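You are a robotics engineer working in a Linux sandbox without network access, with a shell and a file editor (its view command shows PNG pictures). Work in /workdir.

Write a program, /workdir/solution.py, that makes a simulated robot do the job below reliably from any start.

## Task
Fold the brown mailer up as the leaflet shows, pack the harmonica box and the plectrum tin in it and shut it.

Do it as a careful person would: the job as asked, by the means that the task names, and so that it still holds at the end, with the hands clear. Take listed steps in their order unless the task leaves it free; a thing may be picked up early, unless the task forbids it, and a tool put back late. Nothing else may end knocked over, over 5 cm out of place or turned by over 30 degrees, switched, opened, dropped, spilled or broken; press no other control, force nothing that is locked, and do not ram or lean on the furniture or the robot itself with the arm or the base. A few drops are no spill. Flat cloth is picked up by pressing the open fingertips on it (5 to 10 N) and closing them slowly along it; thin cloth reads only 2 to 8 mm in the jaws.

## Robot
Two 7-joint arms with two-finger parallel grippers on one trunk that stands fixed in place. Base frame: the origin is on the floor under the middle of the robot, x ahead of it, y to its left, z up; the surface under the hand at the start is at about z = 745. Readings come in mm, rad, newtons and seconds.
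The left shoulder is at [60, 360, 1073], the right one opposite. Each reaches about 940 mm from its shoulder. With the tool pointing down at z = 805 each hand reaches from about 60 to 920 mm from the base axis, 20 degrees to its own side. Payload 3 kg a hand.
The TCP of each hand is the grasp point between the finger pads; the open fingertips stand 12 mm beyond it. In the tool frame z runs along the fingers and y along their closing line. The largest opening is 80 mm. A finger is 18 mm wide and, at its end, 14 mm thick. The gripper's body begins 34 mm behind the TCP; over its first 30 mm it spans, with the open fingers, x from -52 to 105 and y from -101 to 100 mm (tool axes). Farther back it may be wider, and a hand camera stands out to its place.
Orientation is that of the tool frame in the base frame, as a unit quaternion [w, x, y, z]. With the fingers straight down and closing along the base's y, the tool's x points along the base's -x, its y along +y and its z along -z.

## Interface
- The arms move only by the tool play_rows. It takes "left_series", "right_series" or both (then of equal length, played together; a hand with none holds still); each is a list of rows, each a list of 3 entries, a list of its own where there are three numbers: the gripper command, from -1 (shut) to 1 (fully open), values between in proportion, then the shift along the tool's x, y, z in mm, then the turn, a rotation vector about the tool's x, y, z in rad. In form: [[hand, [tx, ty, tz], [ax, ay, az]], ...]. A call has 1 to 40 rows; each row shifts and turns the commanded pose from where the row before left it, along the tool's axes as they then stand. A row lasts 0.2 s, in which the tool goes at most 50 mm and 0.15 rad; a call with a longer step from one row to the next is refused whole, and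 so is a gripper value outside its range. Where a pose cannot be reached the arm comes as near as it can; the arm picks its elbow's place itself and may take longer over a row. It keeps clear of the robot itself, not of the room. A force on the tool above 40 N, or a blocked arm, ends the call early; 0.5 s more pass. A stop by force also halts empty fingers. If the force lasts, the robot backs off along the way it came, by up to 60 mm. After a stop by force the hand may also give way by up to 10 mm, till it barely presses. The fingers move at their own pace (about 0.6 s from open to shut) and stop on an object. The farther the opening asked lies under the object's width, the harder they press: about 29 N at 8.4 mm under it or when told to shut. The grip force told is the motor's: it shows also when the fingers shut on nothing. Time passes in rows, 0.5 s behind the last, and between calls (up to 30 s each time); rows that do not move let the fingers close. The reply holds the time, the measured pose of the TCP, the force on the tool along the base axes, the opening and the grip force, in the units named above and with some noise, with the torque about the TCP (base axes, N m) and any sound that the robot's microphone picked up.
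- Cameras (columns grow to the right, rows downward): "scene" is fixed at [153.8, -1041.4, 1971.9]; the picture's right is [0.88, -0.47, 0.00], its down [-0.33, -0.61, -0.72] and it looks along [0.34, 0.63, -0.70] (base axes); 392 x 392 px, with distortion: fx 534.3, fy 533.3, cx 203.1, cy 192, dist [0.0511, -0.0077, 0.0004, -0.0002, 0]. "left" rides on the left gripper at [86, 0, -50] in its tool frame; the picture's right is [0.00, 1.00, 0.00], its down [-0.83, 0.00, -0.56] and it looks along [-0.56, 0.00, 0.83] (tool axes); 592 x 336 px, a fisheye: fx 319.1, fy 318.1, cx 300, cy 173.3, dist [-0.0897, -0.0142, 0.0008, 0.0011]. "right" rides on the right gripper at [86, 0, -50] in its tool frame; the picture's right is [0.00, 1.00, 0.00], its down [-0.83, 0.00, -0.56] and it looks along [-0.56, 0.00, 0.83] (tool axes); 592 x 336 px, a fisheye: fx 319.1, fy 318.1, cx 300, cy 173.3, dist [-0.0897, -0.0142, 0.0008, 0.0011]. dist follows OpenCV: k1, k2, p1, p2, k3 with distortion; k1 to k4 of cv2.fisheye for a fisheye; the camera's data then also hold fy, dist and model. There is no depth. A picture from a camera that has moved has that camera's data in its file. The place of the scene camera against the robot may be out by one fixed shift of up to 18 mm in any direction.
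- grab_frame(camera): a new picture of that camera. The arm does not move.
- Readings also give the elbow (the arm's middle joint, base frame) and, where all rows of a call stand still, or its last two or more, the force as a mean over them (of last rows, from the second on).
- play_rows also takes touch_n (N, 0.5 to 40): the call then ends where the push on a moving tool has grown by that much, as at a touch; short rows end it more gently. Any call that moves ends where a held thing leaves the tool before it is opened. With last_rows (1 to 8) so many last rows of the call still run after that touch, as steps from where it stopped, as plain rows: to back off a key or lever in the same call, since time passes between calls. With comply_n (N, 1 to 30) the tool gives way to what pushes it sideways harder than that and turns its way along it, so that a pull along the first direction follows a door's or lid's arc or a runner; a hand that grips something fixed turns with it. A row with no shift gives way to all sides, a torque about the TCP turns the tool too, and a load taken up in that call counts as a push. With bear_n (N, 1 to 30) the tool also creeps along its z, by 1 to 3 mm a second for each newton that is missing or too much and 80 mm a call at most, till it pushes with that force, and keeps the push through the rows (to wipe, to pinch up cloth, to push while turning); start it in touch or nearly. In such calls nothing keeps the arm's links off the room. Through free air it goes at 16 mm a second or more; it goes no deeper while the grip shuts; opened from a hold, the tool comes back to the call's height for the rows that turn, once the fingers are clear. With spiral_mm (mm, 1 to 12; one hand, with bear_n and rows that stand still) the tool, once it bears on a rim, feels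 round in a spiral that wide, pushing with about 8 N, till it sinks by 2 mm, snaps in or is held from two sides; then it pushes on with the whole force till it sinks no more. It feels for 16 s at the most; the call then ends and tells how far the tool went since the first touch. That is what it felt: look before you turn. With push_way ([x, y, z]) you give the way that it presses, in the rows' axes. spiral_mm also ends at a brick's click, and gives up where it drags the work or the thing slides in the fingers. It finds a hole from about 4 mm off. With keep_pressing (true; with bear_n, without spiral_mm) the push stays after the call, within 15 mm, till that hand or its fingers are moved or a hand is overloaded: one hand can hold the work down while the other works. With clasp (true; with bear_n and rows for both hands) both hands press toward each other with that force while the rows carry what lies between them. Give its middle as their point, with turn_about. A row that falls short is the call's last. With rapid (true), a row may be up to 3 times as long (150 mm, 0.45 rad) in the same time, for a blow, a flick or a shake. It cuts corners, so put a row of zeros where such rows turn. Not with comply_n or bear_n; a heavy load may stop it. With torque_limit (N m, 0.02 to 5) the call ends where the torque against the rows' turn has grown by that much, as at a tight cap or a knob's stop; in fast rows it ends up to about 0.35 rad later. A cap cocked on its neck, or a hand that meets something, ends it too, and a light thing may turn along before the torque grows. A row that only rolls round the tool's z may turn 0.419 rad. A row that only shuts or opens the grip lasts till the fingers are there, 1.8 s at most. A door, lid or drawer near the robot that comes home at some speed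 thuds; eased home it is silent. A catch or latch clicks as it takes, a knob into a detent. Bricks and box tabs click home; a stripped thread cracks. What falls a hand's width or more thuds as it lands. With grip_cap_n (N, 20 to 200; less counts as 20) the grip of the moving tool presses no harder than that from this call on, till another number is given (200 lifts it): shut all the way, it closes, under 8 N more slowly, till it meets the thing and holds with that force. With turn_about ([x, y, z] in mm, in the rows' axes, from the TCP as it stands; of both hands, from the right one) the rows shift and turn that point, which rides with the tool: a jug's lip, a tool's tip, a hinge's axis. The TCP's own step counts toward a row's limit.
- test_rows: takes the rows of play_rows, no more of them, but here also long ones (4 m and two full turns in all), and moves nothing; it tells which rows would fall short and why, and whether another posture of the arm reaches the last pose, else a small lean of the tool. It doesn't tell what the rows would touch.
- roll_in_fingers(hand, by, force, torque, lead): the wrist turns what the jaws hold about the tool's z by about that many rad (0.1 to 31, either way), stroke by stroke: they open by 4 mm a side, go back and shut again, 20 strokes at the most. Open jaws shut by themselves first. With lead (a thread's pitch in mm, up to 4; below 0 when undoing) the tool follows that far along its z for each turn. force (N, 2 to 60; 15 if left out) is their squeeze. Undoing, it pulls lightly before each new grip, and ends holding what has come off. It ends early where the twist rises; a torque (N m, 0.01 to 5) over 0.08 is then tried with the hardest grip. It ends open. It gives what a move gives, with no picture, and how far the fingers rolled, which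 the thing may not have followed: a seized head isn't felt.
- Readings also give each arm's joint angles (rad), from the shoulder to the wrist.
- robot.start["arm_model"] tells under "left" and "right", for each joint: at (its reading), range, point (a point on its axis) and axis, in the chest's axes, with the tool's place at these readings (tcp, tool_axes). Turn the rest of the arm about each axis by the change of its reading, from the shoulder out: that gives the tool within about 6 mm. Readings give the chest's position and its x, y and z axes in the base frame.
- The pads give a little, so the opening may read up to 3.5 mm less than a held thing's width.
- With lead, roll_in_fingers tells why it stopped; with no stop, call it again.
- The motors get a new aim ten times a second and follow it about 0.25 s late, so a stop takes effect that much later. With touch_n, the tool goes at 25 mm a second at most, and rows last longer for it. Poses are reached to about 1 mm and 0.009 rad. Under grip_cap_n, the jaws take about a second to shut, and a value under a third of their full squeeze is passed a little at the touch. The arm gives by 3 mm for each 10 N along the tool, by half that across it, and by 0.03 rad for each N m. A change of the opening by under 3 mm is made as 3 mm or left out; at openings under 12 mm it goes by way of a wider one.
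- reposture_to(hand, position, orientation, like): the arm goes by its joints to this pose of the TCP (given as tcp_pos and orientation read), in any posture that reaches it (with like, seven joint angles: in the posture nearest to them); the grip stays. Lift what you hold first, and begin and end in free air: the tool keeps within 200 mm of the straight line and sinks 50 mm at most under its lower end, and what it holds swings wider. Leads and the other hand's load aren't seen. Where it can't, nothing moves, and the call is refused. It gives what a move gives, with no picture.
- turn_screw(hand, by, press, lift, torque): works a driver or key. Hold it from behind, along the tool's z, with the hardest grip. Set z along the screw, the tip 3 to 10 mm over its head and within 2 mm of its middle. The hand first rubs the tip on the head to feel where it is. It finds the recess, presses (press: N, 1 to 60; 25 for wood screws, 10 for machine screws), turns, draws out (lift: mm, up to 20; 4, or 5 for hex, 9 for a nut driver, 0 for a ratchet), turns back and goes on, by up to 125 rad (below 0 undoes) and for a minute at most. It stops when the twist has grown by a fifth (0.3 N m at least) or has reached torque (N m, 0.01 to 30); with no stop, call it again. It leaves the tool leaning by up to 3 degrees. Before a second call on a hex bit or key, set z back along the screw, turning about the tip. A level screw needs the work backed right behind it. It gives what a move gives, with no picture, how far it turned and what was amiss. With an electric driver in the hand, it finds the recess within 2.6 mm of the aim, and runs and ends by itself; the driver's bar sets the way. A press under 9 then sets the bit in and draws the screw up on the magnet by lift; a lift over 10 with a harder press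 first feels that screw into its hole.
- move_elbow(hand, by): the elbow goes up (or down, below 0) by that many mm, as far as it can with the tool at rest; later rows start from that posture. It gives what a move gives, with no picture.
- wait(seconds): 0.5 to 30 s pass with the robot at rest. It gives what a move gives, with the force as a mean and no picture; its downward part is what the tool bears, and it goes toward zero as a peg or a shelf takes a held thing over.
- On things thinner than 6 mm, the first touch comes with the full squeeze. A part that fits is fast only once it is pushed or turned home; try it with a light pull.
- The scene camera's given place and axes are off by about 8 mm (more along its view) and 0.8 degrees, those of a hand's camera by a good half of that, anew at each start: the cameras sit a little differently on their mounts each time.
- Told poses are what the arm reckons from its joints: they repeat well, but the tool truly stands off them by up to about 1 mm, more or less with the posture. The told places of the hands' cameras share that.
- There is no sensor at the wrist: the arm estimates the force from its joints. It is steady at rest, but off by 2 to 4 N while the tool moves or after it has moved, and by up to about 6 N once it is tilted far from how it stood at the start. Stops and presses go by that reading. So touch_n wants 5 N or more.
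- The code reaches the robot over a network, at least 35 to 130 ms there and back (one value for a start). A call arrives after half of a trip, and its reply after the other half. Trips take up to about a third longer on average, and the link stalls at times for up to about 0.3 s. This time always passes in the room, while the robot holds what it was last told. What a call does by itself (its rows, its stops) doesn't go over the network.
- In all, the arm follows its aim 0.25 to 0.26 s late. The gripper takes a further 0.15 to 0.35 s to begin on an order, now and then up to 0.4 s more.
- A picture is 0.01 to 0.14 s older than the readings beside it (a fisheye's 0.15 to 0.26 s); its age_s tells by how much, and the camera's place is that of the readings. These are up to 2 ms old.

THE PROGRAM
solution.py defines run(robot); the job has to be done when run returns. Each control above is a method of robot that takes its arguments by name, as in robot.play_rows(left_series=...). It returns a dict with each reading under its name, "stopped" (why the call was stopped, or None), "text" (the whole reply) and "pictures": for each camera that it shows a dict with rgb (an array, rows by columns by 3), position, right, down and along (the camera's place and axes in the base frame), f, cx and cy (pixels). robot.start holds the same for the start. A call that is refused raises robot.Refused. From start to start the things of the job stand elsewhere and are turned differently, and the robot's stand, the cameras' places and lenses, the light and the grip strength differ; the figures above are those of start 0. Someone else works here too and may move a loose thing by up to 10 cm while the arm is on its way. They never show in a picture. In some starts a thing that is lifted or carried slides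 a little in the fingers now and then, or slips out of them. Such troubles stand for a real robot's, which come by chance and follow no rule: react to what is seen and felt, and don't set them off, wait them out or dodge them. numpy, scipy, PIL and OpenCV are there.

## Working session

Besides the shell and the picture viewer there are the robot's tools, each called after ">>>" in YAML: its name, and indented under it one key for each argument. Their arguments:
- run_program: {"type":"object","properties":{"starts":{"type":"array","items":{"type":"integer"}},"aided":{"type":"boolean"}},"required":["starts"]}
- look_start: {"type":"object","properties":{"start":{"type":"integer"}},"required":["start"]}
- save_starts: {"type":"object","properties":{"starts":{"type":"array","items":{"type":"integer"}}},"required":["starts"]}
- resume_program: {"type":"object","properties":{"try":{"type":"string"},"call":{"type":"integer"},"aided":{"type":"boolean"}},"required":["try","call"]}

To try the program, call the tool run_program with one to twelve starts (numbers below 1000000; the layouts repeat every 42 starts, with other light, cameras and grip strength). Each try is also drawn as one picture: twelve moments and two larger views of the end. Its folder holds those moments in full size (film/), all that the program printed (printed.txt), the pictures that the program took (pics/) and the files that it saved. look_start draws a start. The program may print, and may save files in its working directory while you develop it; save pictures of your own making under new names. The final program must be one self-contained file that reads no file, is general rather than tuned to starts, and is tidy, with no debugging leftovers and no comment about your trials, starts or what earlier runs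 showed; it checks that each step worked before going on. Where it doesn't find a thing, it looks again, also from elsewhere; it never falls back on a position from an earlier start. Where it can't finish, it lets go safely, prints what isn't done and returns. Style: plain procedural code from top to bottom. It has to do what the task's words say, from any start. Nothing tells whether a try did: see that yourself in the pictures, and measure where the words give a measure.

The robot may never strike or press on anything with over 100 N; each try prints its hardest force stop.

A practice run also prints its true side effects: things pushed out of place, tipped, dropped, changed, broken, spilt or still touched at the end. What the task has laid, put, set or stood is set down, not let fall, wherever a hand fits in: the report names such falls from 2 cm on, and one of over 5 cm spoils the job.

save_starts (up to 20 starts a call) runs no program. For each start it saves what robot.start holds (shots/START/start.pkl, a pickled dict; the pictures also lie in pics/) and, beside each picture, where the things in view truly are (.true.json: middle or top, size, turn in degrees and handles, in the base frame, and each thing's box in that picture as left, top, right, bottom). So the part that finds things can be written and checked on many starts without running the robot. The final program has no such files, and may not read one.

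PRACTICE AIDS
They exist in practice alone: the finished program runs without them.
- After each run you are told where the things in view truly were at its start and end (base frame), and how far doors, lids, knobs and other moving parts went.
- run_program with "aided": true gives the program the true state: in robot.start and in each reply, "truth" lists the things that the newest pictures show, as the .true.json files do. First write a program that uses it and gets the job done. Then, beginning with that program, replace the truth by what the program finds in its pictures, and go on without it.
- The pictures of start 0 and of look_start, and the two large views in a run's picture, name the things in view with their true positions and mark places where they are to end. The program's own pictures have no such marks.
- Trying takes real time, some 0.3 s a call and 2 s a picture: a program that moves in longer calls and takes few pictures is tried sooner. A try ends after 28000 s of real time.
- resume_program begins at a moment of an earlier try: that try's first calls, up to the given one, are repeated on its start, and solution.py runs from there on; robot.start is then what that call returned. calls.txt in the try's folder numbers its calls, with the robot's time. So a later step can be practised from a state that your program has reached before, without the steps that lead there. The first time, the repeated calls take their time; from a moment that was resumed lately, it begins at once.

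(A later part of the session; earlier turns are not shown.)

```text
truly, parts that move: brown mailer front wall turns from 90 (shut) to 0 (open) degrees: 0 at the start, -8.1 to 122.4 on the way, 91.2 at the end; brown mailer right front ear turns from 90 (shut) to 0 (open) degrees: -0 at the start, -0 to 151.6 on the way, 89.5 at the end; brown mailer left front ear turns from 90 (shut) to 0 (open) degrees: -0 at the start, -0 to 151.3 on the way, 77.9 at the end; brown mailer right outer wall turns from 90 (shut) to 0 (open) degrees: -0 at the start, -3 to 90.5 on the way, 89.6 at the end; brown mailer right wall top turns from 90 (shut) to 0 (open) degrees: 0 at the start, -1 to 95 on the way, 87.9 at the end; brown mailer right inner wall turns from 90 (shut) to 0 (open) degrees: 0 at the start, -0.7 to 108.5 on the way, 91.5 at the end; brown mailer right back ear turns from 90 (shut) to 0 (open) degrees: 0 at the start, -0.6 to 170.2 on the way, 89.5 at the end; brown mailer back wall turns from 90 (shut) to 0 (open) degrees: -0 at the start, -4.1 to 134.8 on the way, 90.7 at the end

start 444: the program ran to its end; ended at 667 s after 298 calls; force stops 0; side effects: none; picture: runs/063_start444/film.png
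truly, at the start (base frame, mm): brown mailer middle [581.0, 8.0, 746.0], turned -81.0 degrees; harmonica box middle [685.0, 299.0, 756.0], turned -53.0 degrees; brown mailer inside top [585.0, 8.0, 748.0], turned -81.0 degrees; plectrum tin middle [746.0, -193.0, 754.0], turned -114.0 degrees; brown mailer right inner wall middle [610.0, -179.0, 746.0], turned to 0.0 degrees (shut 90.0, open 0.0); brown mailer right wall top middle [605.0, -145.0, 746.0], turned to 0.0 degrees (shut 90.0, open 0.0); brown mailer left inner wall middle [553.0, 195.0, 746.0], turned to 0.0 degrees (shut 90.0, open 0.0); brown mailer right outer wall middle [600.0, -111.0, 746.0], turned to -0.0 degrees (shut 90.0, open 0.0); brown mailer left wall top middle [558.0, 161.0, 746.0], turned to 0.0 degrees (shut 90.0, open 0.0); brown mailer right back ear middle [684.0, -88.0, 746.0], turned to 0.0 degrees (shut 90.0, open 0.0); brown mailer left outer wall middle [563.0, 126.0, 746.0], turned to -0.0 degrees (shut 90.0, open 0.0); reel table middle [615.0, -420.0, 752.0], turned -90.0 degrees; brown mailer left front ear middle [479.0, 103.0, 746.0], turned to -0.0 degrees (shut 90.0, open 0.0); brown mailer right front ear middle [512.0, -114.0, 746.0], turned to -0.0 degrees (shut 90.0, open 0.0); reel nut middle [540.0, -405.0, 752.0], turned -90.0 degrees; brown mailer right lid wing middle [769.0, -65.0, 746.0], turned to 0.0 degrees (shut 90.0, open 0.0)
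truly, at the end (base frame, mm): brown mailer middle [524.0, 5.0, 746.0], turned -89.0 degrees; brown mailer right wall top middle [526.0, -80.0, 810.0], turned to 87.8 degrees (shut 90.0, open 0.0); brown mailer left wall top middle [522.0, 90.0, 810.0], turned to 88.7 degrees (shut 90.0, open 0.0); brown mailer right outer wall middle [526.0, -83.0, 778.0], turned to 89.6 degrees (shut 90.0, open 0.0); reel nut middle [540.0, -405.0, 752.0], turned -90.0 degrees; brown mailer right inner wall middle [526.0, -76.0, 779.0], turned to 91.6 degrees (shut 90.0, open 0.0); brown mailer right lid wing middle [526.0, -70.0, 786.0], turned to 93.8 degrees (shut 90.0, open 0.0); brown mailer left lid wing middle [522.0, 81.0, 786.0], turned to 93.1 degrees (shut 90.0, open 0.0); brown mailer left outer wall middle [522.0, 94.0, 778.0], turned to 89.6 degrees (shut 90.0, open 0.0); brown mailer left inner wall middle [522.0, 86.0, 779.0], turned to 90.7 degrees (shut 90.0, open 0.0); reel table middle [615.0, -420.0, 752.0], turned -90.0 degrees; brown mailer lid middle [524.0, 5.0, 809.0], turned to 89.6 degrees (shut 90.0, open 0.0); playback head middle [490.0, -485.0, 765.0], turned -90.0 degrees; brown mailer tuck flap middle [470.0, 4.0, 780.0], turned to 90.0 degrees (shut 90.0, open 0.0); brown mailer front wall middle [467.0, 4.0, 778.0], turned to 89.3 degrees (shut 90.0, open 0.0); roller cap middle [560.0, -500.0, 751.0], turned -90.0 degrees
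truly, parts that move: brown mailer right inner wall turns from 90 (shut) to 0 (open) degrees: 0 at the start, -0.5 to 113.4 on the way, 91.6 at the end; brown mailer right wall top turns from 90 (shut) to 0 (open) degrees: 0 at the start, -0.7 to 91.2 on the way, 87.8 at the end; brown mailer left inner wall turns from 90 (shut) to 0 (open) degrees: 0 at the start, -0.8 to 110.6 on the way, 90.7 at the end; brown mailer right outer wall turns from 90 (shut) to 0 (open) degrees: -0 at the start, -2.8 to 90.5 on the way, 89.6 at the end; brown mailer left wall top turns from 90 (shut) to 0 (open) degrees: 0 at the start, -1 to 99.2 on the way, 88.7 at the end; brown mailer right back ear turns from 90 (shut) to 0 (open) degrees: 0 at the start, -0.8 to 170.5 on the way, 89.5 at the end; brown mailer left outer wall turns from 90 (shut) to 0 (open) degrees: -0 at the start, -2.7 to 90.5 on the way, 89.6 at the end; brown mailer left front ear turns from 90 (shut) to 0 (open) degrees: -0 at the start, -0 to 154.9 on the way, 89.5 at the end

start 445: the program ran to its end; ended at 668 s after 277 calls; force stops 0; side effects: none; picture: runs/063_start445/film.png
truly, at the start (base frame, mm): brown mailer middle [553.0, 25.0, 746.0], turned -116.0 degrees; harmonica box middle [713.0, 335.0, 756.0], turned 65.0 degrees; brown mailer inside top [556.0, 23.0, 748.0], turned -116.0 degrees; plectrum tin middle [738.0, -251.0, 754.0], turned -6.0 degrees; brown mailer left front ear middle [522.0, 161.0, 746.0], turned to -0.0 degrees (shut 90.0, open 0.0); reel table middle [565.0, -370.0, 752.0], turned -90.0 degrees; brown mailer right lid wing middle [667.0, -141.0, 746.0], turned to 0.0 degrees (shut 90.0, open 0.0); brown mailer left wall top middle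 [619.0, 164.0, 746.0], turned to 0.0 degrees (shut 90.0, open 0.0); brown mailer left inner wall middle [634.0, 195.0, 746.0], turned to 0.0 degrees (shut 90.0, open 0.0); reel nut middle [490.0, -355.0, 752.0], turned -90.0 degrees; brown mailer left outer wall middle [604.0, 133.0, 746.0], turned to -0.0 degrees (shut 90.0, open 0.0); brown mailer right back ear middle [583.0, -112.0, 746.0], turned to 0.0 degrees (shut 90.0, open 0.0); empty reel middle [690.0, -402.0, 750.0], turned -90.0 degrees; brown mailer right inner wall middle [471.0, -146.0, 746.0], turned to 0.0 degrees (shut 90.0, open 0.0); brown mailer front wall middle [474.0, 63.0, 746.0], turned to 0.0 degrees (shut 90.0, open 0.0); brown mailer right wall top middle [486.0, -115.0, 746.0], turned to 0.0 degrees (shut 90.0, open 0.0)
truly, at the end (base frame, mm): brown mailer right wall top middle [474.0, -32.0, 810.0], turned to 87.5 degrees (shut 90.0, open 0.0); brown mailer left wall top middle [468.0, 139.0, 810.0], turned to 89.6 degrees (shut 90.0, open 0.0); reel nut middle [490.0, -355.0, 752.0], turned -90.0 degrees; brown mailer right outer wall middle [475.0, -35.0, 778.0], turned to 89.6 degrees (shut 90.0, open 0.0); brown mailer right inner wall middle [474.0, -28.0, 779.0], turned to 91.9 degrees (shut 90.0, open 0.0); brown mailer right lid wing middle [474.0, -22.0, 786.0], turned to 94.3 degrees (shut 90.0, open 0.0); brown mailer left lid wing middle [469.0, 129.0, 786.0], turned to 93.8 degrees (shut 90.0, open 0.0); brown mailer left outer wall middle [468.0, 142.0, 778.0], turned to 89.6 degrees (shut 90.0, open 0.0); brown mailer left front ear middle [436.0, 137.0, 777.0], turned to 89.5 degrees (shut 90.0, open 0.0); brown mailer left inner wall middle [468.0, 135.0, 779.0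], turned to 89.7 degrees (shut 90.0, open 0.0); reel table middle [565.0, -370.0, 752.0], turned -90.0 degrees; brown mailer lid middle [472.0, 53.0, 809.0], turned to 89.3 degrees (shut 90.0, open 0.0); playback head middle [440.0, -435.0, 765.0], turned -90.0 degrees; brown mailer tuck flap middle [417.0, 51.0, 781.0], turned to 90.3 degrees (shut 90.0, open 0.0); brown mailer front wall middle [414.0, 51.0, 778.0], turned to 89.3 degrees (shut 90.0, open 0.0); roller cap middle [510.0, -450.0, 751.0], turned -90.0 degrees
truly, parts that move: brown mailer left front ear turns from 90 (shut) to 0 (open) degrees: -0 at the start, -0 to 156.4 on the way, 89.5 at the end; brown mailer right lid wing turns from 90 (shut) to 0 (open) degrees: 0 at the start, -0.2 to 172 on the way, 94.3 at the end; brown mailer left wall top turns from 90 (shut) to 0 (open) degrees: 0 at the start, -0.1 to 99 on the way, 89.6 at the end; brown mailer left inner wall turns from 90 (shut) to 0 (open) degrees: 0 at the start, 0 to 105.9 on the way, 89.7 at the end; brown mailer left outer wall turns from 90 (shut) to 0 (open) degrees: -0 at the start, -0.1 to 90.5 on the way, 89.6 at the end; brown mailer right back ear turns from 90 (shut) to 0 (open) degrees: 0 at the start, -1.2 to 170 on the way, 89.5 at the end; brown mailer right inner wall turns from 90 (shut) to 0 (open) degrees: 0 at the start, 0 to 111.5 on the way, 91.9 at the end; brown mailer front wall turns from 90 (shut) to 0 (open) degrees: 0 at the start, -5.9 to 123.5 on the way, 89.3 at the end

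start 447: the program ran to its end; ended at 655 s after 293 calls; force stops 0; side effects: none; picture: runs/063_start447/film.png
truly, at the start (base frame, mm): brown mailer middle [536.0, 157.0, 746.0], turned -78.0 degrees; harmonica box middle [707.0, 374.0, 756.0], turned -4.0 degrees; brown mailer inside top [539.0, 158.0, 748.0], turned -78.0 degrees; plectrum tin middle [751.0, -165.0, 754.0], turned -129.0 degrees; brown mailer left inner wall middle [496.0, 342.0, 746.0], turned to 0.0 degrees (shut 90.0, open 0.0); brown mailer left wall top middle [503.0, 309.0, 746.0], turned to 0.0 degrees (shut 90.0, open 0.0); brown mailer left outer wall middle [511.0, 275.0, 746.0], turned to -0.0 degrees (shut 90.0, open 0.0); brown mailer left front ear middle [428.0, 247.0, 746.0], turned to -0.0 degrees (shut 90.0, open 0.0); brown mailer left back ear middle [598.0, 283.0, 746.0], turned to 0.0 degrees (shut 90.0, open 0.0); record head middle [440.0, -465.0, 765.0], turned -90.0 degrees; brown mailer front wall middle [450.0, 139.0, 746.0], turned to 0.0 degrees (shut 90.0, open 0.0); head cover middle [505.0, -660.0, 762.0], turned -90.0 degrees; head holder middle [440.0, -465.0, 752.0], turned -90.0 degrees; erase head middle [440.0, -425.0, 765.0], turned -90.0 degrees; cross screwdriver middle [438.0, -710.0, 760.0], turned -90.0 degrees; brown mailer back wall middle [622.0, 176.0, 746.0], turned to -0.0 degrees (shut 90.0, open 0.0)
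truly, at the end (base frame, mm): brown mailer right wall top middle [489.0, 8.0, 810.0], turned to 87.2 degrees (shut 90.0, open 0.0); reel nut middle [490.0, -305.0, 752.0], turned -90.0 degrees; brown mailer left wall top middle [480.0, 179.0, 810.0], turned to 88.3 degrees (shut 90.0, open 0.0); brown mailer right outer wall middle [489.0, 5.0, 778.0], turned to 89.6 degrees (shut 90.0, open 0.0); brown mailer right inner wall middle [488.0, 12.0, 779.0], turned to 92.2 degrees (shut 90.0, open 0.0); brown mailer right lid wing middle [488.0, 19.0, 786.0], turned to 94.8 degrees (shut 90.0, open 0.0); reel table middle [565.0, -320.0, 752.0], turned -90.0 degrees; brown mailer left lid wing middle [481.0, 169.0, 786.0], turned to 94.9 degrees (shut 90.0, open 0.0); brown mailer left outer wall middle [480.0, 182.0, 778.0], turned to 89.6 degrees (shut 90.0, open 0.0); brown mailer left inner wall middle [480.0, 175.0, 779.0], turned to 91.0 degrees (shut 90.0, open 0.0); playback head middle [440.0, -385.0, 765.0], turned -90.0 degrees; brown mailer lid middle [485.0, 94.0, 809.0], turned to 89.6 degrees (shut 90.0, open 0.0); roller cap middle [510.0, -400.0, 751.0], turned -90.0 degrees; brown mailer tuck flap middle [431.0, 91.0, 780.0], turned to 90.0 degrees (shut 90.0, open 0.0); brown mailer front wall middle [428.0, 91.0, 778.0], turned to 89.2 degrees (shut 90.0, open 0.0); guide roller middle [575.0, -400.0, 754.0], turned -90.0 degrees
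truly, parts that move: brown mailer left inner wall turns from 90 (shut) to 0 (open) degrees: 0 at the start, -0.8 to 110.3 on the way, 91 at the end; brown mailer left wall top turns from 90 (shut) to 0 (open) degrees: 0 at the start, -1 to 99 on the way, 88.3 at the end; brown mailer left outer wall turns from 90 (shut) to 0 (open) degrees: -0 at the start, -3.2 to 90.5 on the way, 89.6 at the end; brown mailer left front ear turns from 90 (shut) to 0 (open) degrees: -0 at the start, -0 to 153.8 on the way, 89.5 at the end; brown mailer left back ear turns from 90 (shut) to 0 (open) degrees: 0 at the start, -0.8 to 170.8 on the way, 89.5 at the end; brown mailer front wall turns from 90 (shut) to 0 (open) degrees: 0 at the start, -7.1 to 123 on the way, 89.2 at the end; brown mailer back wall turns from 90 (shut) to 0 (open) degrees: -0 at the start, -3.4 to 135 on the way, 91.1 at the end; brown mailer right front ear turns from 90 (shut) to 0 (open) degrees: -0 at the start, -0 to 152.7 on the way, 89.5 at the end

start 449: the program ran to its end; ended at 736 s after 330 calls; force stops 0; side effects: none; picture: runs/063_start449/film.png
truly, at the start (base frame, mm): brown mailer middle [591.0, -112.0, 746.0], turned -89.0 degrees; harmonica box middle [718.0, 130.0, 756.0], turned -139.0 degrees; brown mailer inside top [595.0, -112.0, 748.0], turned -89.0 degrees; plectrum tin middle [797.0, -330.0, 754.0], turned -89.0 degrees; reel nut middle [540.0, -505.0, 752.0], turned -90.0 degrees; brown mailer right inner wall middle [592.0, -301.0, 746.0], turned to 0.0 degrees (shut 90.0, open 0.0); reel table middle [615.0, -520.0, 752.0], turned -90.0 degrees; brown mailer right wall top middle [592.0, -267.0, 746.0], turned to 0.0 degrees (shut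 90.0, open 0.0); playback head middle [490.0, -585.0, 765.0], turned -90.0 degrees; brown mailer right outer wall middle [592.0, -232.0, 746.0], turned to -0.0 degrees (shut 90.0, open 0.0); brown mailer left inner wall middle [589.0, 77.0, 746.0], turned to 0.0 degrees (shut 90.0, open 0.0); roller cap middle [560.0, -600.0, 751.0], turned -90.0 degrees; brown mailer right front ear middle [505.0, -222.0, 746.0], turned to -0.0 degrees (shut 90.0, open 0.0); guide roller middle [625.0, -600.0, 754.0], turned -90.0 degrees; erase head middle [490.0, -625.0, 765.0], turned -90.0 degrees; brown mailer left wall top middle [589.0, 43.0, 746.0], turned to 0.0 degrees (shut 90.0, open 0.0)
truly, at the end (base frame, mm): brown mailer right wall top middle [537.0, -110.0, 810.0], turned to 87.7 degrees (shut 90.0, open 0.0); brown mailer left wall top middle [520.0, 60.0, 810.0], turned to 89.5 degrees (shut 90.0, open 0.0); brown mailer right outer wall middle [537.0, -113.0, 778.0], turned to 89.6 degrees (shut 90.0, open 0.0); brown mailer right inner wall middle [536.0, -106.0, 779.0], turned to 91.6 degrees (shut 90.0, open 0.0); brown mailer right lid wing middle [536.0, -100.0, 785.0], turned to 93.9 degrees (shut 90.0, open 0.0); brown mailer left lid wing middle [521.0, 50.0, 785.0], turned to 94.4 degrees (shut 90.0, open 0.0); brown mailer left outer wall middle [519.0, 63.0, 778.0], turned to 89.6 degrees (shut 90.0, open 0.0); brown mailer left inner wall middle [520.0, 56.0, 779.0], turned to 89.8 degrees (shut 90.0, open 0.0); brown mailer lid middle [529.0, -25.0, 808.0], turned to 90.1 degrees (shut 90.0, open 0.0); reel nut middle [540.0, -505.0, 752.0], turned -90.0 degrees; brown mailer tuck flap middle [475.0, -30.0, 779.0], turned to 89.5 degrees (shut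 90.0, open 0.0); brown mailer front wall middle [472.0, -31.0, 778.0], turned to 89.2 degrees (shut 90.0, open 0.0); reel table middle [615.0, -520.0, 752.0], turned -90.0 degrees; brown mailer back wall middle [584.0, -20.0, 778.0], turned to 91.0 degrees (shut 90.0, open 0.0); playback head middle [490.0, -585.0, 765.0], turned -90.0 degrees; roller cap middle [560.0, -600.0, 751.0], turned -90.0 degrees
truly, parts that move: brown mailer right inner wall turns from 90 (shut) to 0 (open) degrees: 0 at the start, -0.6 to 112.1 on the way, 91.6 at the end; brown mailer right wall top turns from 90 (shut) to 0 (open) degrees: 0 at the start, -0.8 to 91.4 on the way, 87.7 at the end; brown mailer right outer wall turns from 90 (shut) to 0 (open) degrees: -0 at the start, -3 to 90.4 on the way, 89.6 at the end; brown mailer left inner wall turns from 90 (shut) to 0 (open) degrees: 0 at the start, -0.4 to 110.1 on the way, 89.8 at the end; brown mailer right front ear turns from 90 (shut) to 0 (open) degrees: -0 at the start, -0 to 151.6 on the way, 89.5 at the end; brown mailer left wall top turns from 90 (shut) to 0 (open) degrees: 0 at the start, -0.6 to 99.1 on the way, 89.5 at the end; brown mailer front wall turns from 90 (shut) to 0 (open) degrees: 0 at the start, -8.4 to 122.1 on the way, 89.2 at the end; brown mailer left front ear turns from 90 (shut) to 0 (open) degrees: -0 at the start, -0 to 153 on the way, 89.5 at the end

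start 450: the program ran to its end; ended at 748 s after 313 calls; force stops 0; side effects: none; picture: runs/063_start450/film.png
truly, at the start (base frame, mm): brown mailer middle [469.0, 6.0, 746.0], turned -92.0 degrees; harmonica box middle [598.0, 214.0, 756.0], turned -112.0 degrees; brown mailer inside top [473.0, 6.0, 748.0], turned -92.0 degrees; plectrum tin middle [643.0, -279.0, 754.0], turned -165.0 degrees; brown mailer right inner wall middle [462.0, -183.0, 746.0], turned to 0.0 degrees (shut 90.0, open 0.0); brown mailer right wall top middle [463.0, -149.0, 746.0], turned to -0.0 degrees (shut 90.0, open 0.0); brown mailer right outer wall middle [465.0, -114.0, 746.0], turned to -0.0 degrees (shut 90.0, open 0.0); brown mailer right back ear middle [552.0, -107.0, 746.0], turned to 0.0 degrees (shut 90.0, open 0.0); brown mailer right front ear middle [378.0, -101.0, 746.0], turned to -0.0 degrees (shut 90.0, open 0.0); brown mailer left inner wall middle [475.0, 195.0, 746.0], turned to 0.0 degrees (shut 90.0, open 0.0); brown mailer left back ear middle [559.0, 113.0, 746.0], turned to 0.0 degrees (shut 90.0, open 0.0); brown mailer left lid wing middle [647.0, 100.0, 746.0], turned to 0.0 degrees (shut 90.0, open 0.0); brown mailer left wall top middle [474.0, 161.0, 746.0], turned to 0.0 degrees (shut 90.0, open 0.0); brown mailer left outer wall middle [473.0, 126.0, 746.0], turned to -0.0 degrees (shut 90.0, open 0.0); reel nut middle [390.0, -405.0, 752.0], turned -90.0 degrees; reel table middle [465.0, -420.0, 752.0], turned -90.0 degrees
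truly, at the end (base frame, mm): brown mailer right wall top middle [462.0, -12.0, 810.0], turned to 88.2 degrees (shut 90.0, open 0.0); brown mailer left wall top middle [463.0, 159.0, 810.0], turned to 89.2 degrees (shut 90.0, open 0.0); brown mailer right outer wall middle [462.0, -15.0, 778.0], turned to 89.6 degrees (shut 90.0, open 0.0); brown mailer right inner wall middle [462.0, -8.0, 779.0], turned to 91.1 degrees (shut 90.0, open 0.0); brown mailer right lid wing middle [463.0, -2.0, 785.0], turned to 93.8 degrees (shut 90.0, open 0.0); brown mailer left lid wing middle [463.0, 149.0, 785.0], turned to 93.7 degrees (shut 90.0, open 0.0); brown mailer left outer wall middle [463.0, 162.0, 778.0], turned to 89.6 degrees (shut 90.0, open 0.0); brown mailer left inner wall middle [463.0, 155.0, 779.0], turned to 90.2 degrees (shut 90.0, open 0.0); brown mailer lid middle [463.0, 73.0, 809.0], turned to 89.8 degrees (shut 90.0, open 0.0); reel nut middle [390.0, -405.0, 752.0], turned -90.0 degrees; reel table middle [465.0, -420.0, 752.0], turned -90.0 degrees; brown mailer tuck flap middle [408.0, 74.0, 780.0], turned to 89.8 degrees (shut 90.0, open 0.0); brown mailer front wall middle [405.0, 74.0, 778.0], turned to 89.2 degrees (shut 90.0, open 0.0); brown mailer back wall middle [518.0, 73.0, 778.0], turned to 91.1 degrees (shut 90.0, open 0.0); empty reel middle [590.0, -452.0, 750.0], turned -90.0 degrees; playback head middle [340.0, -485.0, 765.0], turned -90.0 degrees
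truly, parts that move: brown mailer right inner wall turns from 90 (shut) to 0 (open) degrees: 0 at the start, 0 to 107.1 on the way, 91.1 at the end; brown mailer right wall top turns from 90 (shut) to 0 (open) degrees: -0 at the start, -0.1 to 98.3 on the way, 88.2 at the end; brown mailer right outer wall turns from 90 (shut) to 0 (open) degrees: -0 at the start, -1.6 to 90.5 on the way, 89.6 at the end; brown mailer right back ear turns from 90 (shut) to 0 (open) degrees: 0 at the start, -0.8 to 170.6 on the way, 89.5 at the end; brown mailer right front ear turns from 90 (shut) to 0 (open) degrees: -0 at the start, -0 to 153.4 on the way, 89.5 at the end; brown mailer left inner wall turns from 90 (shut) to 0 (open) degrees: 0 at the start, 0 to 102.7 on the way, 90.2 at the end; brown mailer left back ear turns from 90 (shut) to 0 (open) degrees: 0 at the start, -0.8 to 171.5 on the way, 89.5 at the end; brown mailer left lid wing turns from 90 (shut) to 0 (open) degrees: 0 at the start, -0.3 to 172 on the way, 93.7 at the end

start 451: the program ran to its end; ended at 740 s after 323 calls; force stops 0; side effects: none; picture: runs/063_start451/film.png
truly, at the start (base frame, mm): brown mailer middle [569.0, 24.0, 746.0], turned -93.0 degrees; harmonica box middle [795.0, 267.0, 756.0], turned 55.0 degrees; brown mailer inside top [573.0, 23.0, 748.0], turned -93.0 degrees; plectrum tin middle [705.0, -243.0, 754.0], turned -91.0 degrees; brown mailer left inner wall middle [578.0, 213.0, 746.0], turned to 0.0 degrees (shut 90.0, open 0.0); brown mailer left wall top middle [576.0, 178.0, 746.0], turned to 0.0 degrees (shut 90.0, open 0.0); brown mailer left outer wall middle [575.0, 143.0, 746.0], turned to -0.0 degrees (shut 90.0, open 0.0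); brown mailer left front ear middle [488.0, 138.0, 746.0], turned to -0.0 degrees (shut 90.0, open 0.0); brown mailer left back ear middle [661.0, 129.0, 746.0], turned to 0.0 degrees (shut 90.0, open 0.0); reel nut middle [540.0, -405.0, 752.0], turned -90.0 degrees; brown mailer right inner wall middle [559.0, -165.0, 746.0], turned to 0.0 degrees (shut 90.0, open 0.0); reel table middle [615.0, -420.0, 752.0], turned -90.0 degrees; brown mailer right wall top middle [561.0, -131.0, 746.0], turned to 0.0 degrees (shut 90.0, open 0.0); brown mailer front wall middle [481.0, 28.0, 746.0], turned to 0.0 degrees (shut 90.0, open 0.0); brown mailer right outer wall middle [563.0, -96.0, 746.0], turned to -0.0 degrees (shut 90.0, open 0.0); playback head middle [490.0, -485.0, 765.0], turned -90.0 degrees
truly, at the end (base frame, mm): brown mailer right wall top middle [525.0, -83.0, 810.0], turned to 87.7 degrees (shut 90.0, open 0.0); brown mailer left wall top middle [530.0, 87.0, 810.0], turned to 89.6 degrees (shut 90.0, open 0.0); brown mailer right outer wall middle [525.0, -87.0, 778.0], turned to 89.6 degrees (shut 90.0, open 0.0); reel nut middle [540.0, -405.0, 752.0], turned -90.0 degrees; brown mailer right inner wall middle [525.0, -80.0, 779.0], turned to 91.7 degrees (shut 90.0, open 0.0); brown mailer right lid wing middle [526.0, -74.0, 785.0], turned to 93.1 degrees (shut 90.0, open 0.0); brown mailer left lid wing middle [531.0, 77.0, 785.0], turned to 93.5 degrees (shut 90.0, open 0.0); brown mailer left outer wall middle [530.0, 90.0, 778.0], turned to 89.6 degrees (shut 90.0, open 0.0); brown mailer left inner wall middle [530.0, 83.0, 779.0], turned to 89.8 degrees (shut 90.0, open 0.0); reel table middle [615.0, -420.0, 752.0], turned -90.0 degrees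; brown mailer lid middle [528.0, 2.0, 808.0], turned to 90.3 degrees (shut 90.0, open 0.0); playback head middle [490.0, -485.0, 765.0], turned -90.0 degrees; brown mailer tuck flap middle [474.0, 3.0, 779.0], turned to 89.3 degrees (shut 90.0, open 0.0); brown mailer front wall middle [471.0, 4.0, 778.0], turned to 89.3 degrees (shut 90.0, open 0.0); roller cap middle [560.0, -500.0, 751.0], turned -90.0 degrees; brown mailer back wall middle [583.0, 0.0, 778.0], turned to 90.9 degrees (shut 90.0, open 0.0)
truly, parts that move: brown mailer left inner wall turns from 90 (shut) to 0 (open) degrees: 0 at the start, -0.3 to 103.2 on the way, 89.8 at the end; brown mailer left wall top turns from 90 (shut) to 0 (open) degrees: 0 at the start, -0.5 to 99.3 on the way, 89.6 at the end; brown mailer left outer wall turns from 90 (shut) to 0 (open) degrees: -0 at the start, -3.4 to 90.5 on the way, 89.6 at the end; brown mailer left front ear turns from 90 (shut) to 0 (open) degrees: -0 at the start, -0 to 152 on the way, 89.5 at the end; brown mailer left back ear turns from 90 (shut) to 0 (open) degrees: 0 at the start, -1 to 172 on the way, 89.5 at the end; brown mailer right inner wall turns from 90 (shut) to 0 (open) degrees: 0 at the start, -0.5 to 109.6 on the way, 91.7 at the end; brown mailer right wall top turns from 90 (shut) to 0 (open) degrees: 0 at the start, -0.7 to 93.9 on the way, 87.7 at the end; brown mailer front wall turns from 90 (shut) to 0 (open) degrees: 0 at the start, -8.7 to 121.8 on the way, 89.3 at the end

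start 452: the program ran to its end; ended at 773 s after 338 calls; force stops 0; side effects: none; picture: runs/063_start452/film.png
truly, at the start (base frame, mm): brown mailer middle [538.0, 157.0, 746.0], turned -78.0 degrees; harmonica box middle [694.0, 395.0, 756.0], turned -131.0 degrees; brown mailer inside top [542.0, 158.0, 748.0], turned -78.0 degrees; plectrum tin middle [705.0, -177.0, 754.0], turned 63.0 degrees; brown mailer right front ear middle [477.0, 31.0, 746.0], turned to -0.0 degrees (shut 90.0, open 0.0); brown mailer right inner wall middle [578.0, -28.0, 746.0], turned to 0.0 degrees (shut 90.0, open 0.0); brown mailer right wall top middle [571.0, 6.0, 746.0], turned to 0.0 degrees (shut 90.0, open 0.0); brown mailer right outer wall middle [563.0, 40.0, 746.0], turned to -0.0 degrees (shut 90.0, open 0.0); brown mailer left inner wall middle [497.0, 342.0, 746.0], turned to 0.0 degrees (shut 90.0, open 0.0); brown mailer front wall middle [452.0, 139.0, 746.0], turned to 0.0 degrees (shut 90.0, open 0.0); brown mailer left wall top middle [505.0, 309.0, 746.0], turned to 0.0 degrees (shut 90.0, open 0.0); brown mailer left front ear middle [430.0, 246.0, 746.0], turned to -0.0 degrees (shut 90.0, open 0.0); brown mailer left outer wall middle [512.0, 275.0, 746.0], turned to -0.0 degrees (shut 90.0, open 0.0); brown mailer right back ear middle [646.0, 68.0, 746.0], turned to 0.0 degrees (shut 90.0, open 0.0); brown mailer left back ear middle [599.0, 283.0, 746.0], turned to 0.0 degrees (shut 90.0, open 0.0); reel nut middle [490.0, -305.0, 752.0], turned -90.0 degrees
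truly, at the end (base frame, mm): brown mailer right wall top middle [485.0, 6.0, 810.0], turned to 87.7 degrees (shut 90.0, open 0.0); reel nut middle [490.0, -305.0, 752.0], turned -90.0 degrees; brown mailer left wall top middle [477.0, 176.0, 810.0], turned to 89.6 degrees (shut 90.0, open 0.0); brown mailer right outer wall middle [485.0, 2.0, 778.0], turned to 89.6 degrees (shut 90.0, open 0.0); brown mailer right inner wall middle [484.0, 9.0, 779.0], turned to 91.7 degrees (shut 90.0, open 0.0); brown mailer right lid wing middle [485.0, 16.0, 785.0], turned to 94.7 degrees (shut 90.0, open 0.0); reel table middle [565.0, -320.0, 752.0], turned -90.0 degrees; brown mailer left lid wing middle [479.0, 165.0, 785.0], turned to 95.5 degrees (shut 90.0, open 0.0); brown mailer left outer wall middle [477.0, 179.0, 778.0], turned to 89.6 degrees (shut 90.0, open 0.0); brown mailer left inner wall middle [478.0, 172.0, 779.0], turned to 89.7 degrees (shut 90.0, open 0.0); playback head middle [440.0, -385.0, 765.0], turned -90.0 degrees; brown mailer lid middle [481.0, 91.0, 808.0], turned to 90.4 degrees (shut 90.0, open 0.0); roller cap middle [510.0, -400.0, 751.0], turned -90.0 degrees; brown mailer tuck flap middle [427.0, 88.0, 779.0], turned to 89.2 degrees (shut 90.0, open 0.0); brown mailer front wall middle [424.0, 88.0, 778.0], turned to 89.3 degrees (shut 90.0, open 0.0); guide roller middle [575.0, -400.0, 754.0], turned -90.0 degrees
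truly, parts that move: brown mailer right front ear turns from 90 (shut) to 0 (open) degrees: -0 at the start, -0 to 152.5 on the way, 89.5 at the end; brown mailer right inner wall turns from 90 (shut) to 0 (open) degrees: 0 at the start, 0 to 112.3 on the way, 91.7 at the end; brown mailer right wall top turns from 90 (shut) to 0 (open) degrees: 0 at the start, -0.1 to 90.4 on the way, 87.7 at the end; brown mailer right outer wall turns from 90 (shut) to 0 (open) degrees: -0 at the start, -1.1 to 90.5 on the way, 89.6 at the end; brown mailer left inner wall turns from 90 (shut) to 0 (open) degrees: 0 at the start, 0 to 106.4 on the way, 89.7 at the end; brown mailer front wall turns from 90 (shut) to 0 (open) degrees: 0 at the start, -6.9 to 122.8 on the way, 89.3 at the end; brown mailer left wall top turns from 90 (shut) to 0 (open) degrees: 0 at the start, -0.1 to 99.2 on the way, 89.6 at the end; brown mailer left front ear turns from 90 (shut) to 0 (open) degrees: -0 at the start, -0 to 155.3 on the way, 89.5 at the end

start 453: the program ran to its end; ended at 646 s after 276 calls; force stops 1, the hardest at 40 N; side effects: none; picture: runs/063_start453/film.png
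truly, at the start (base frame, mm): brown mailer middle [499.0, -9.0, 746.0], turned -116.0 degrees; harmonica box middle [673.0, 273.0, 756.0], turned 27.0 degrees; brown mailer inside top [502.0, -11.0, 748.0], turned -116.0 degrees; plectrum tin middle [672.0, -296.0, 754.0], turned -151.0 degrees; brown mailer right lid wing middle [611.0, -177.0, 746.0], turned to 0.0 degrees (shut 90.0, open 0.0); brown mailer right back ear middle [528.0, -146.0, 746.0], turned to 0.0 degrees (shut 90.0, open 0.0); brown mailer left front ear middle [470.0, 128.0, 746.0], turned to -0.0 degrees (shut 90.0, open 0.0); brown mailer left inner wall middle [583.0, 160.0, 746.0], turned to 0.0 degrees (shut 90.0, open 0.0); brown mailer left wall top middle [567.0, 130.0, 746.0], turned to 0.0 degrees (shut 90.0, open 0.0); brown mailer left outer wall middle [552.0, 98.0, 746.0], turned to -0.0 degrees (shut 90.0, open 0.0); brown mailer right inner wall middle [415.0, -179.0, 746.0], turned to 0.0 degrees (shut 90.0, open 0.0); brown mailer right wall top middle [430.0, -148.0, 746.0], turned to 0.0 degrees (shut 90.0, open 0.0); brown mailer right outer wall middle [446.0, -117.0, 746.0], turned to -0.0 degrees (shut 90.0, open 0.0); reel nut middle [490.0, -405.0, 752.0], turned -90.0 degrees; reel table middle [565.0, -420.0, 752.0], turned -90.0 degrees; brown mailer lid middle [655.0, -86.0, 746.0], turned to -0.0 degrees (shut 90.0, open 0.0)
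truly, at the end (base frame, mm): brown mailer middle [480.0, 3.0, 746.0], turned -91.0 degrees; brown mailer right wall top middle [479.0, -82.0, 810.0], turned to 87.2 degrees (shut 90.0, open 0.0); brown mailer left wall top middle [482.0, 88.0, 810.0], turned to 89.4 degrees (shut 90.0, open 0.0); brown mailer right outer wall middle [479.0, -86.0, 778.0], turned to 89.6 degrees (shut 90.0, open 0.0); reel nut middle [490.0, -405.0, 752.0], turned -90.0 degrees; brown mailer right inner wall middle [479.0, -79.0, 779.0], turned to 92.1 degrees (shut 90.0, open 0.0); brown mailer right lid wing middle [479.0, -73.0, 785.0], turned to 93.9 degrees (shut 90.0, open 0.0); brown mailer left lid wing middle [482.0, 78.0, 785.0], turned to 93.4 degrees (shut 90.0, open 0.0); brown mailer left outer wall middle [482.0, 91.0, 778.0], turned to 89.6 degrees (shut 90.0, open 0.0); brown mailer left inner wall middle [482.0, 84.0, 779.0], turned to 89.9 degrees (shut 90.0, open 0.0); reel table middle [565.0, -420.0, 752.0], turned -90.0 degrees; brown mailer lid middle [481.0, 3.0, 809.0], turned to 89.9 degrees (shut 90.0, open 0.0); playback head middle [440.0, -485.0, 765.0], turned -90.0 degrees; brown mailer tuck flap middle [426.0, 4.0, 780.0], turned to 89.7 degrees (shut 90.0, open 0.0); brown mailer front wall middle [423.0, 4.0, 778.0], turned to 89.2 degrees (shut 90.0, open 0.0); roller cap middle [510.0, -500.0, 751.0], turned -90.0 degrees
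truly, parts that move: brown mailer right lid wing turns from 90 (shut) to 0 (open) degrees: 0 at the start, 0 to 172 on the way, 93.9 at the end; brown mailer right back ear turns from 90 (shut) to 0 (open) degrees: 0 at the start, -0.8 to 170.3 on the way, 89.5 at the end; brown mailer left front ear turns from 90 (shut) to 0 (open) degrees: -0 at the start, -0 to 155.3 on the way, 89.5 at the end; brown mailer left inner wall turns from 90 (shut) to 0 (open) degrees: 0 at the start, -0.8 to 105.1 on the way, 89.9 at the end; brown mailer left wall top turns from 90 (shut) to 0 (open) degrees: 0 at the start, -1.1 to 99.2 on the way, 89.4 at the end; brown mailer left outer wall turns from 90 (shut) to 0 (open) degrees: -0 at the start, -3.2 to 90.5 on the way, 89.6 at the end; brown mailer right inner wall turns from 90 (shut) to 0 (open) degrees: 0 at the start, -0.6 to 110.8 on the way, 92.1 at the end; brown mailer right wall top turns from 90 (shut) to 0 (open) degrees: 0 at the start, -0.8 to 91.4 on the way, 87.2 at the end

start 454: the program ran to its end; ended at 698 s after 304 calls; force stops 1, the hardest at 40 N; side effects: none; picture: runs/063_start454/film.png
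truly, at the start (base frame, mm): brown mailer middle [522.0, -54.0, 746.0], turned -120.0 degrees; harmonica box middle [666.0, 216.0, 756.0], turned 22.0 degrees; brown mailer inside top [525.0, -56.0, 748.0], turned -120.0 degrees; plectrum tin middle [662.0, -339.0, 754.0], turned 84.0 degrees; brown mailer left inner wall middle [617.0, 109.0, 746.0], turned to 0.0 degrees (shut 90.0, open 0.0); brown mailer left front ear middle [502.0, 84.0, 746.0], turned to -0.0 degrees (shut 90.0, open 0.0); brown mailer left wall top middle [600.0, 80.0, 746.0], turned to 0.0 degrees (shut 90.0, open 0.0); brown mailer right inner wall middle [427.0, -218.0, 746.0], turned to 0.0 degrees (shut 90.0, open 0.0); brown mailer left outer wall middle [582.0, 49.0, 746.0], turned to -0.0 degrees (shut 90.0, open 0.0); brown mailer right wall top middle [444.0, -188.0, 746.0], turned to 0.0 degrees (shut 90.0, open 0.0); brown mailer right outer wall middle [462.0, -158.0, 746.0], turned to -0.0 degrees (shut 90.0, open 0.0); brown mailer right back ear middle [542.0, -193.0, 746.0], turned to 0.0 degrees (shut 90.0, open 0.0); brown mailer right front ear middle [392.0, -106.0, 746.0], turned to -0.0 degrees (shut 90.0, open 0.0); brown mailer right lid wing middle [623.0, -229.0, 746.0], turned to 0.0 degrees (shut 90.0, open 0.0); brown mailer left back ear middle [652.0, -3.0, 746.0], turned to 0.0 degrees (shut 90.0, open 0.0); brown mailer front wall middle [446.0, -10.0, 746.0], turned to 0.0 degrees (shut 90.0, open 0.0)
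truly, at the end (base frame, mm): brown mailer right wall top middle [486.0, -83.0, 810.0], turned to 87.5 degrees (shut 90.0, open 0.0); brown mailer left wall top middle [484.0, 87.0, 810.0], turned to 89.5 degrees (shut 90.0, open 0.0); brown mailer right outer wall middle [486.0, -86.0, 778.0], turned to 89.6 degrees (shut 90.0, open 0.0); brown mailer right inner wall middle [486.0, -79.0, 779.0], turned to 91.8 degrees (shut 90.0, open 0.0); brown mailer right lid wing middle [487.0, -73.0, 785.0], turned to 94.2 degrees (shut 90.0, open 0.0); brown mailer left lid wing middle [485.0, 77.0, 785.0], turned to 94.4 degrees (shut 90.0, open 0.0); brown mailer left outer wall middle [484.0, 91.0, 778.0], turned to 89.6 degrees (shut 90.0, open 0.0); brown mailer left inner wall middle [485.0, 83.0, 779.0], turned to 89.8 degrees (shut 90.0, open 0.0); reel nut middle [440.0, -455.0, 752.0], turned -90.0 degrees; brown mailer lid middle [486.0, 2.0, 808.0], turned to 90.0 degrees (shut 90.0, open 0.0); reel table middle [515.0, -470.0, 752.0], turned -90.0 degrees; brown mailer tuck flap middle [431.0, 2.0, 779.0], turned to 89.6 degrees (shut 90.0, open 0.0); brown mailer front wall middle [428.0, 1.0, 778.0], turned to 89.3 degrees (shut 90.0, open 0.0); brown mailer back wall middle [541.0, 3.0, 778.0], turned to 91.0 degrees (shut 90.0, open 0.0); playback head middle [390.0, -535.0, 765.0], turned -90.0 degrees; roller cap middle [460.0, -550.0, 751.0], turned -90.0 degrees
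truly, parts that move: brown mailer left inner wall turns from 90 (shut) to 0 (open) degrees: 0 at the start, -0.4 to 102.4 on the way, 89.8 at the end; brown mailer left front ear turns from 90 (shut) to 0 (open) degrees: -0 at the start, -0 to 154.5 on the way, 89.5 at the end; brown mailer left wall top turns from 90 (shut) to 0 (open) degrees: 0 at the start, -0.6 to 99 on the way, 89.5 at the end; brown mailer right inner wall turns from 90 (shut) to 0 (open) degrees: 0 at the start, -0.6 to 111.9 on the way, 91.8 at the end; brown mailer left outer wall turns from 90 (shut) to 0 (open) degrees: -0 at the start, -2.8 to 90.5 on the way, 89.6 at the end; brown mailer right wall top turns from 90 (shut) to 0 (open) degrees: 0 at the start, -0.8 to 90.9 on the way, 87.5 at the end; brown mailer right outer wall turns from 90 (shut) to 0 (open) degrees: -0 at the start, -2.7 to 90.5 on the way, 89.6 at the end; brown mailer right back ear turns from 90 (shut) to 0 (open) degrees: 0 at the start, -0.7 to 171.6 on the way, 89.5 at the end
```

```bash
cd /workdir; for d in runs/063_*; do echo $d $(grep -h "FAILED\|CRASH\|DONE\|Trouble\|LOST" $d/log.txt|cut -c1-160); done; tail -30 runs/063_start442/log.txt | cut -c1-220
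```

```text
runs/063_start423 Trouble while laying out: a move was cut short: stopped in row 5 (left hand): the force on the tool passed its limit at 40 N (the readings are from after the st DONE
runs/063_start442 seen LOST 0.37 0.7,-0.2,0.1 lfe 85/78 seen LOST 0.46 0.7,-0.2,0.1 lfe 85/78 seen LOST 0.35 0.7,-0.2,0.1 lfe 85/78 137 330s FAILED the mailer does not look as it should |l w3.1
runs/063_start444 DONE
runs/063_start445 DONE
runs/063_start447 DONE
runs/063_start449 DONE
runs/063_start450 DONE
runs/063_start451 DONE
runs/063_start452 DONE
runs/063_start453 DONE
runs/063_start454 DONE
runs/063_start461 DONE
67 152s fold_back_wall |l F-3,-4,14 e0,1,5 > B=64
      seen ok 0.04 -0.3,0.2,-0.2 B 64/64
#### step 2 fold_ears from call 69
73 173s fold_back_ear |l F-1,-2,12 e0,1,5 > B=50 rbe=88
      seen ok 0.04 0.3,-0.7,-0.0 B 50/50; rbe 85/88
79 187s fold_front_ear |l F-2,-1,11 e0,2,5 > F=58 rfe=77
      seen ok 0.03 -0.3,-0.3,-0.6 F 62/58; rfe 85/77
84 200s hold_flap- |l F-1,-1,12 e0,2,5 |r F0,-4,14 e0,0,6
89 223s fold_back_ear- |r F1,-3,13 e0,1,6 > lbe=91
      seen ok 0.09 -0.4,-1.0,0.5 B 50/50; lbe 86/91
95 237s fold_front_ear- |r F1,-2,13 e0,2,6 > lfe=78
      seen ok 0.10 -0.4,-0.3,0.3 F 63/57; lfe 85/78
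#### step 3 fold_side_walls from call 97
101 252s hold_leaning_front |l w3.1 |r F1,-1,13 e0,2,6 > F=82
106 268s straighten_walls |l e1,1,3 w3.1 > F=92 B=91
      seen ok 0.05 -0.3,-0.2,0.1 B 91/91; lfe 85/78
113 282s raise_side_wall |l w3.1 > rfe=89 ro=86 rt=6 ri=5
118 291s roll_inner_wall |l w3.1 > ro=89 rt=84 ri=83
   120 flat         z 25.4 Fz -3 w 34.0 gf 0 o 88 t 88 i 64 tab 51.7,9.5 B 91
   !! call 124 ['heard: click, click']
   124 (17, 7, 0)   z 22.0 Fz 14 w 9.5 gf 12 o 90 t 80 i 100 tab 81.9,1.9 B 91
   125 (12.5, 7, 9) z 21.0 Fz 19 w 11.2 gf 17 o 90 t 85 i 95 tab 82.0,1.3 B 91
   126 (12.5, 7, 0) z 20.6 Fz 21 w 9.5 gf 13 o 90 t 85 i 95 tab 82.0,1.4 B 91
   129 flat         z 25.8 Fz -2 w 21.4 gf 0 o 90 t 88 i 92 tab 80.8,1.1 B 91
131 320s latch_inner_wall |l F-1,3,5 e0,2,3 w3.1 > rt=88 ri=92
      seen LOST 0.37 0.7,-0.2,0.1 lfe 85/78
      seen LOST 0.46 0.7,-0.2,0.1 lfe 85/78
      seen LOST 0.35 0.7,-0.2,0.1 lfe 85/78
137 330s FAILED the mailer does not look as it should |l w3.1
look:995 < fold_side_wall:1304 < fold_side_walls:1507 < run:1676
```

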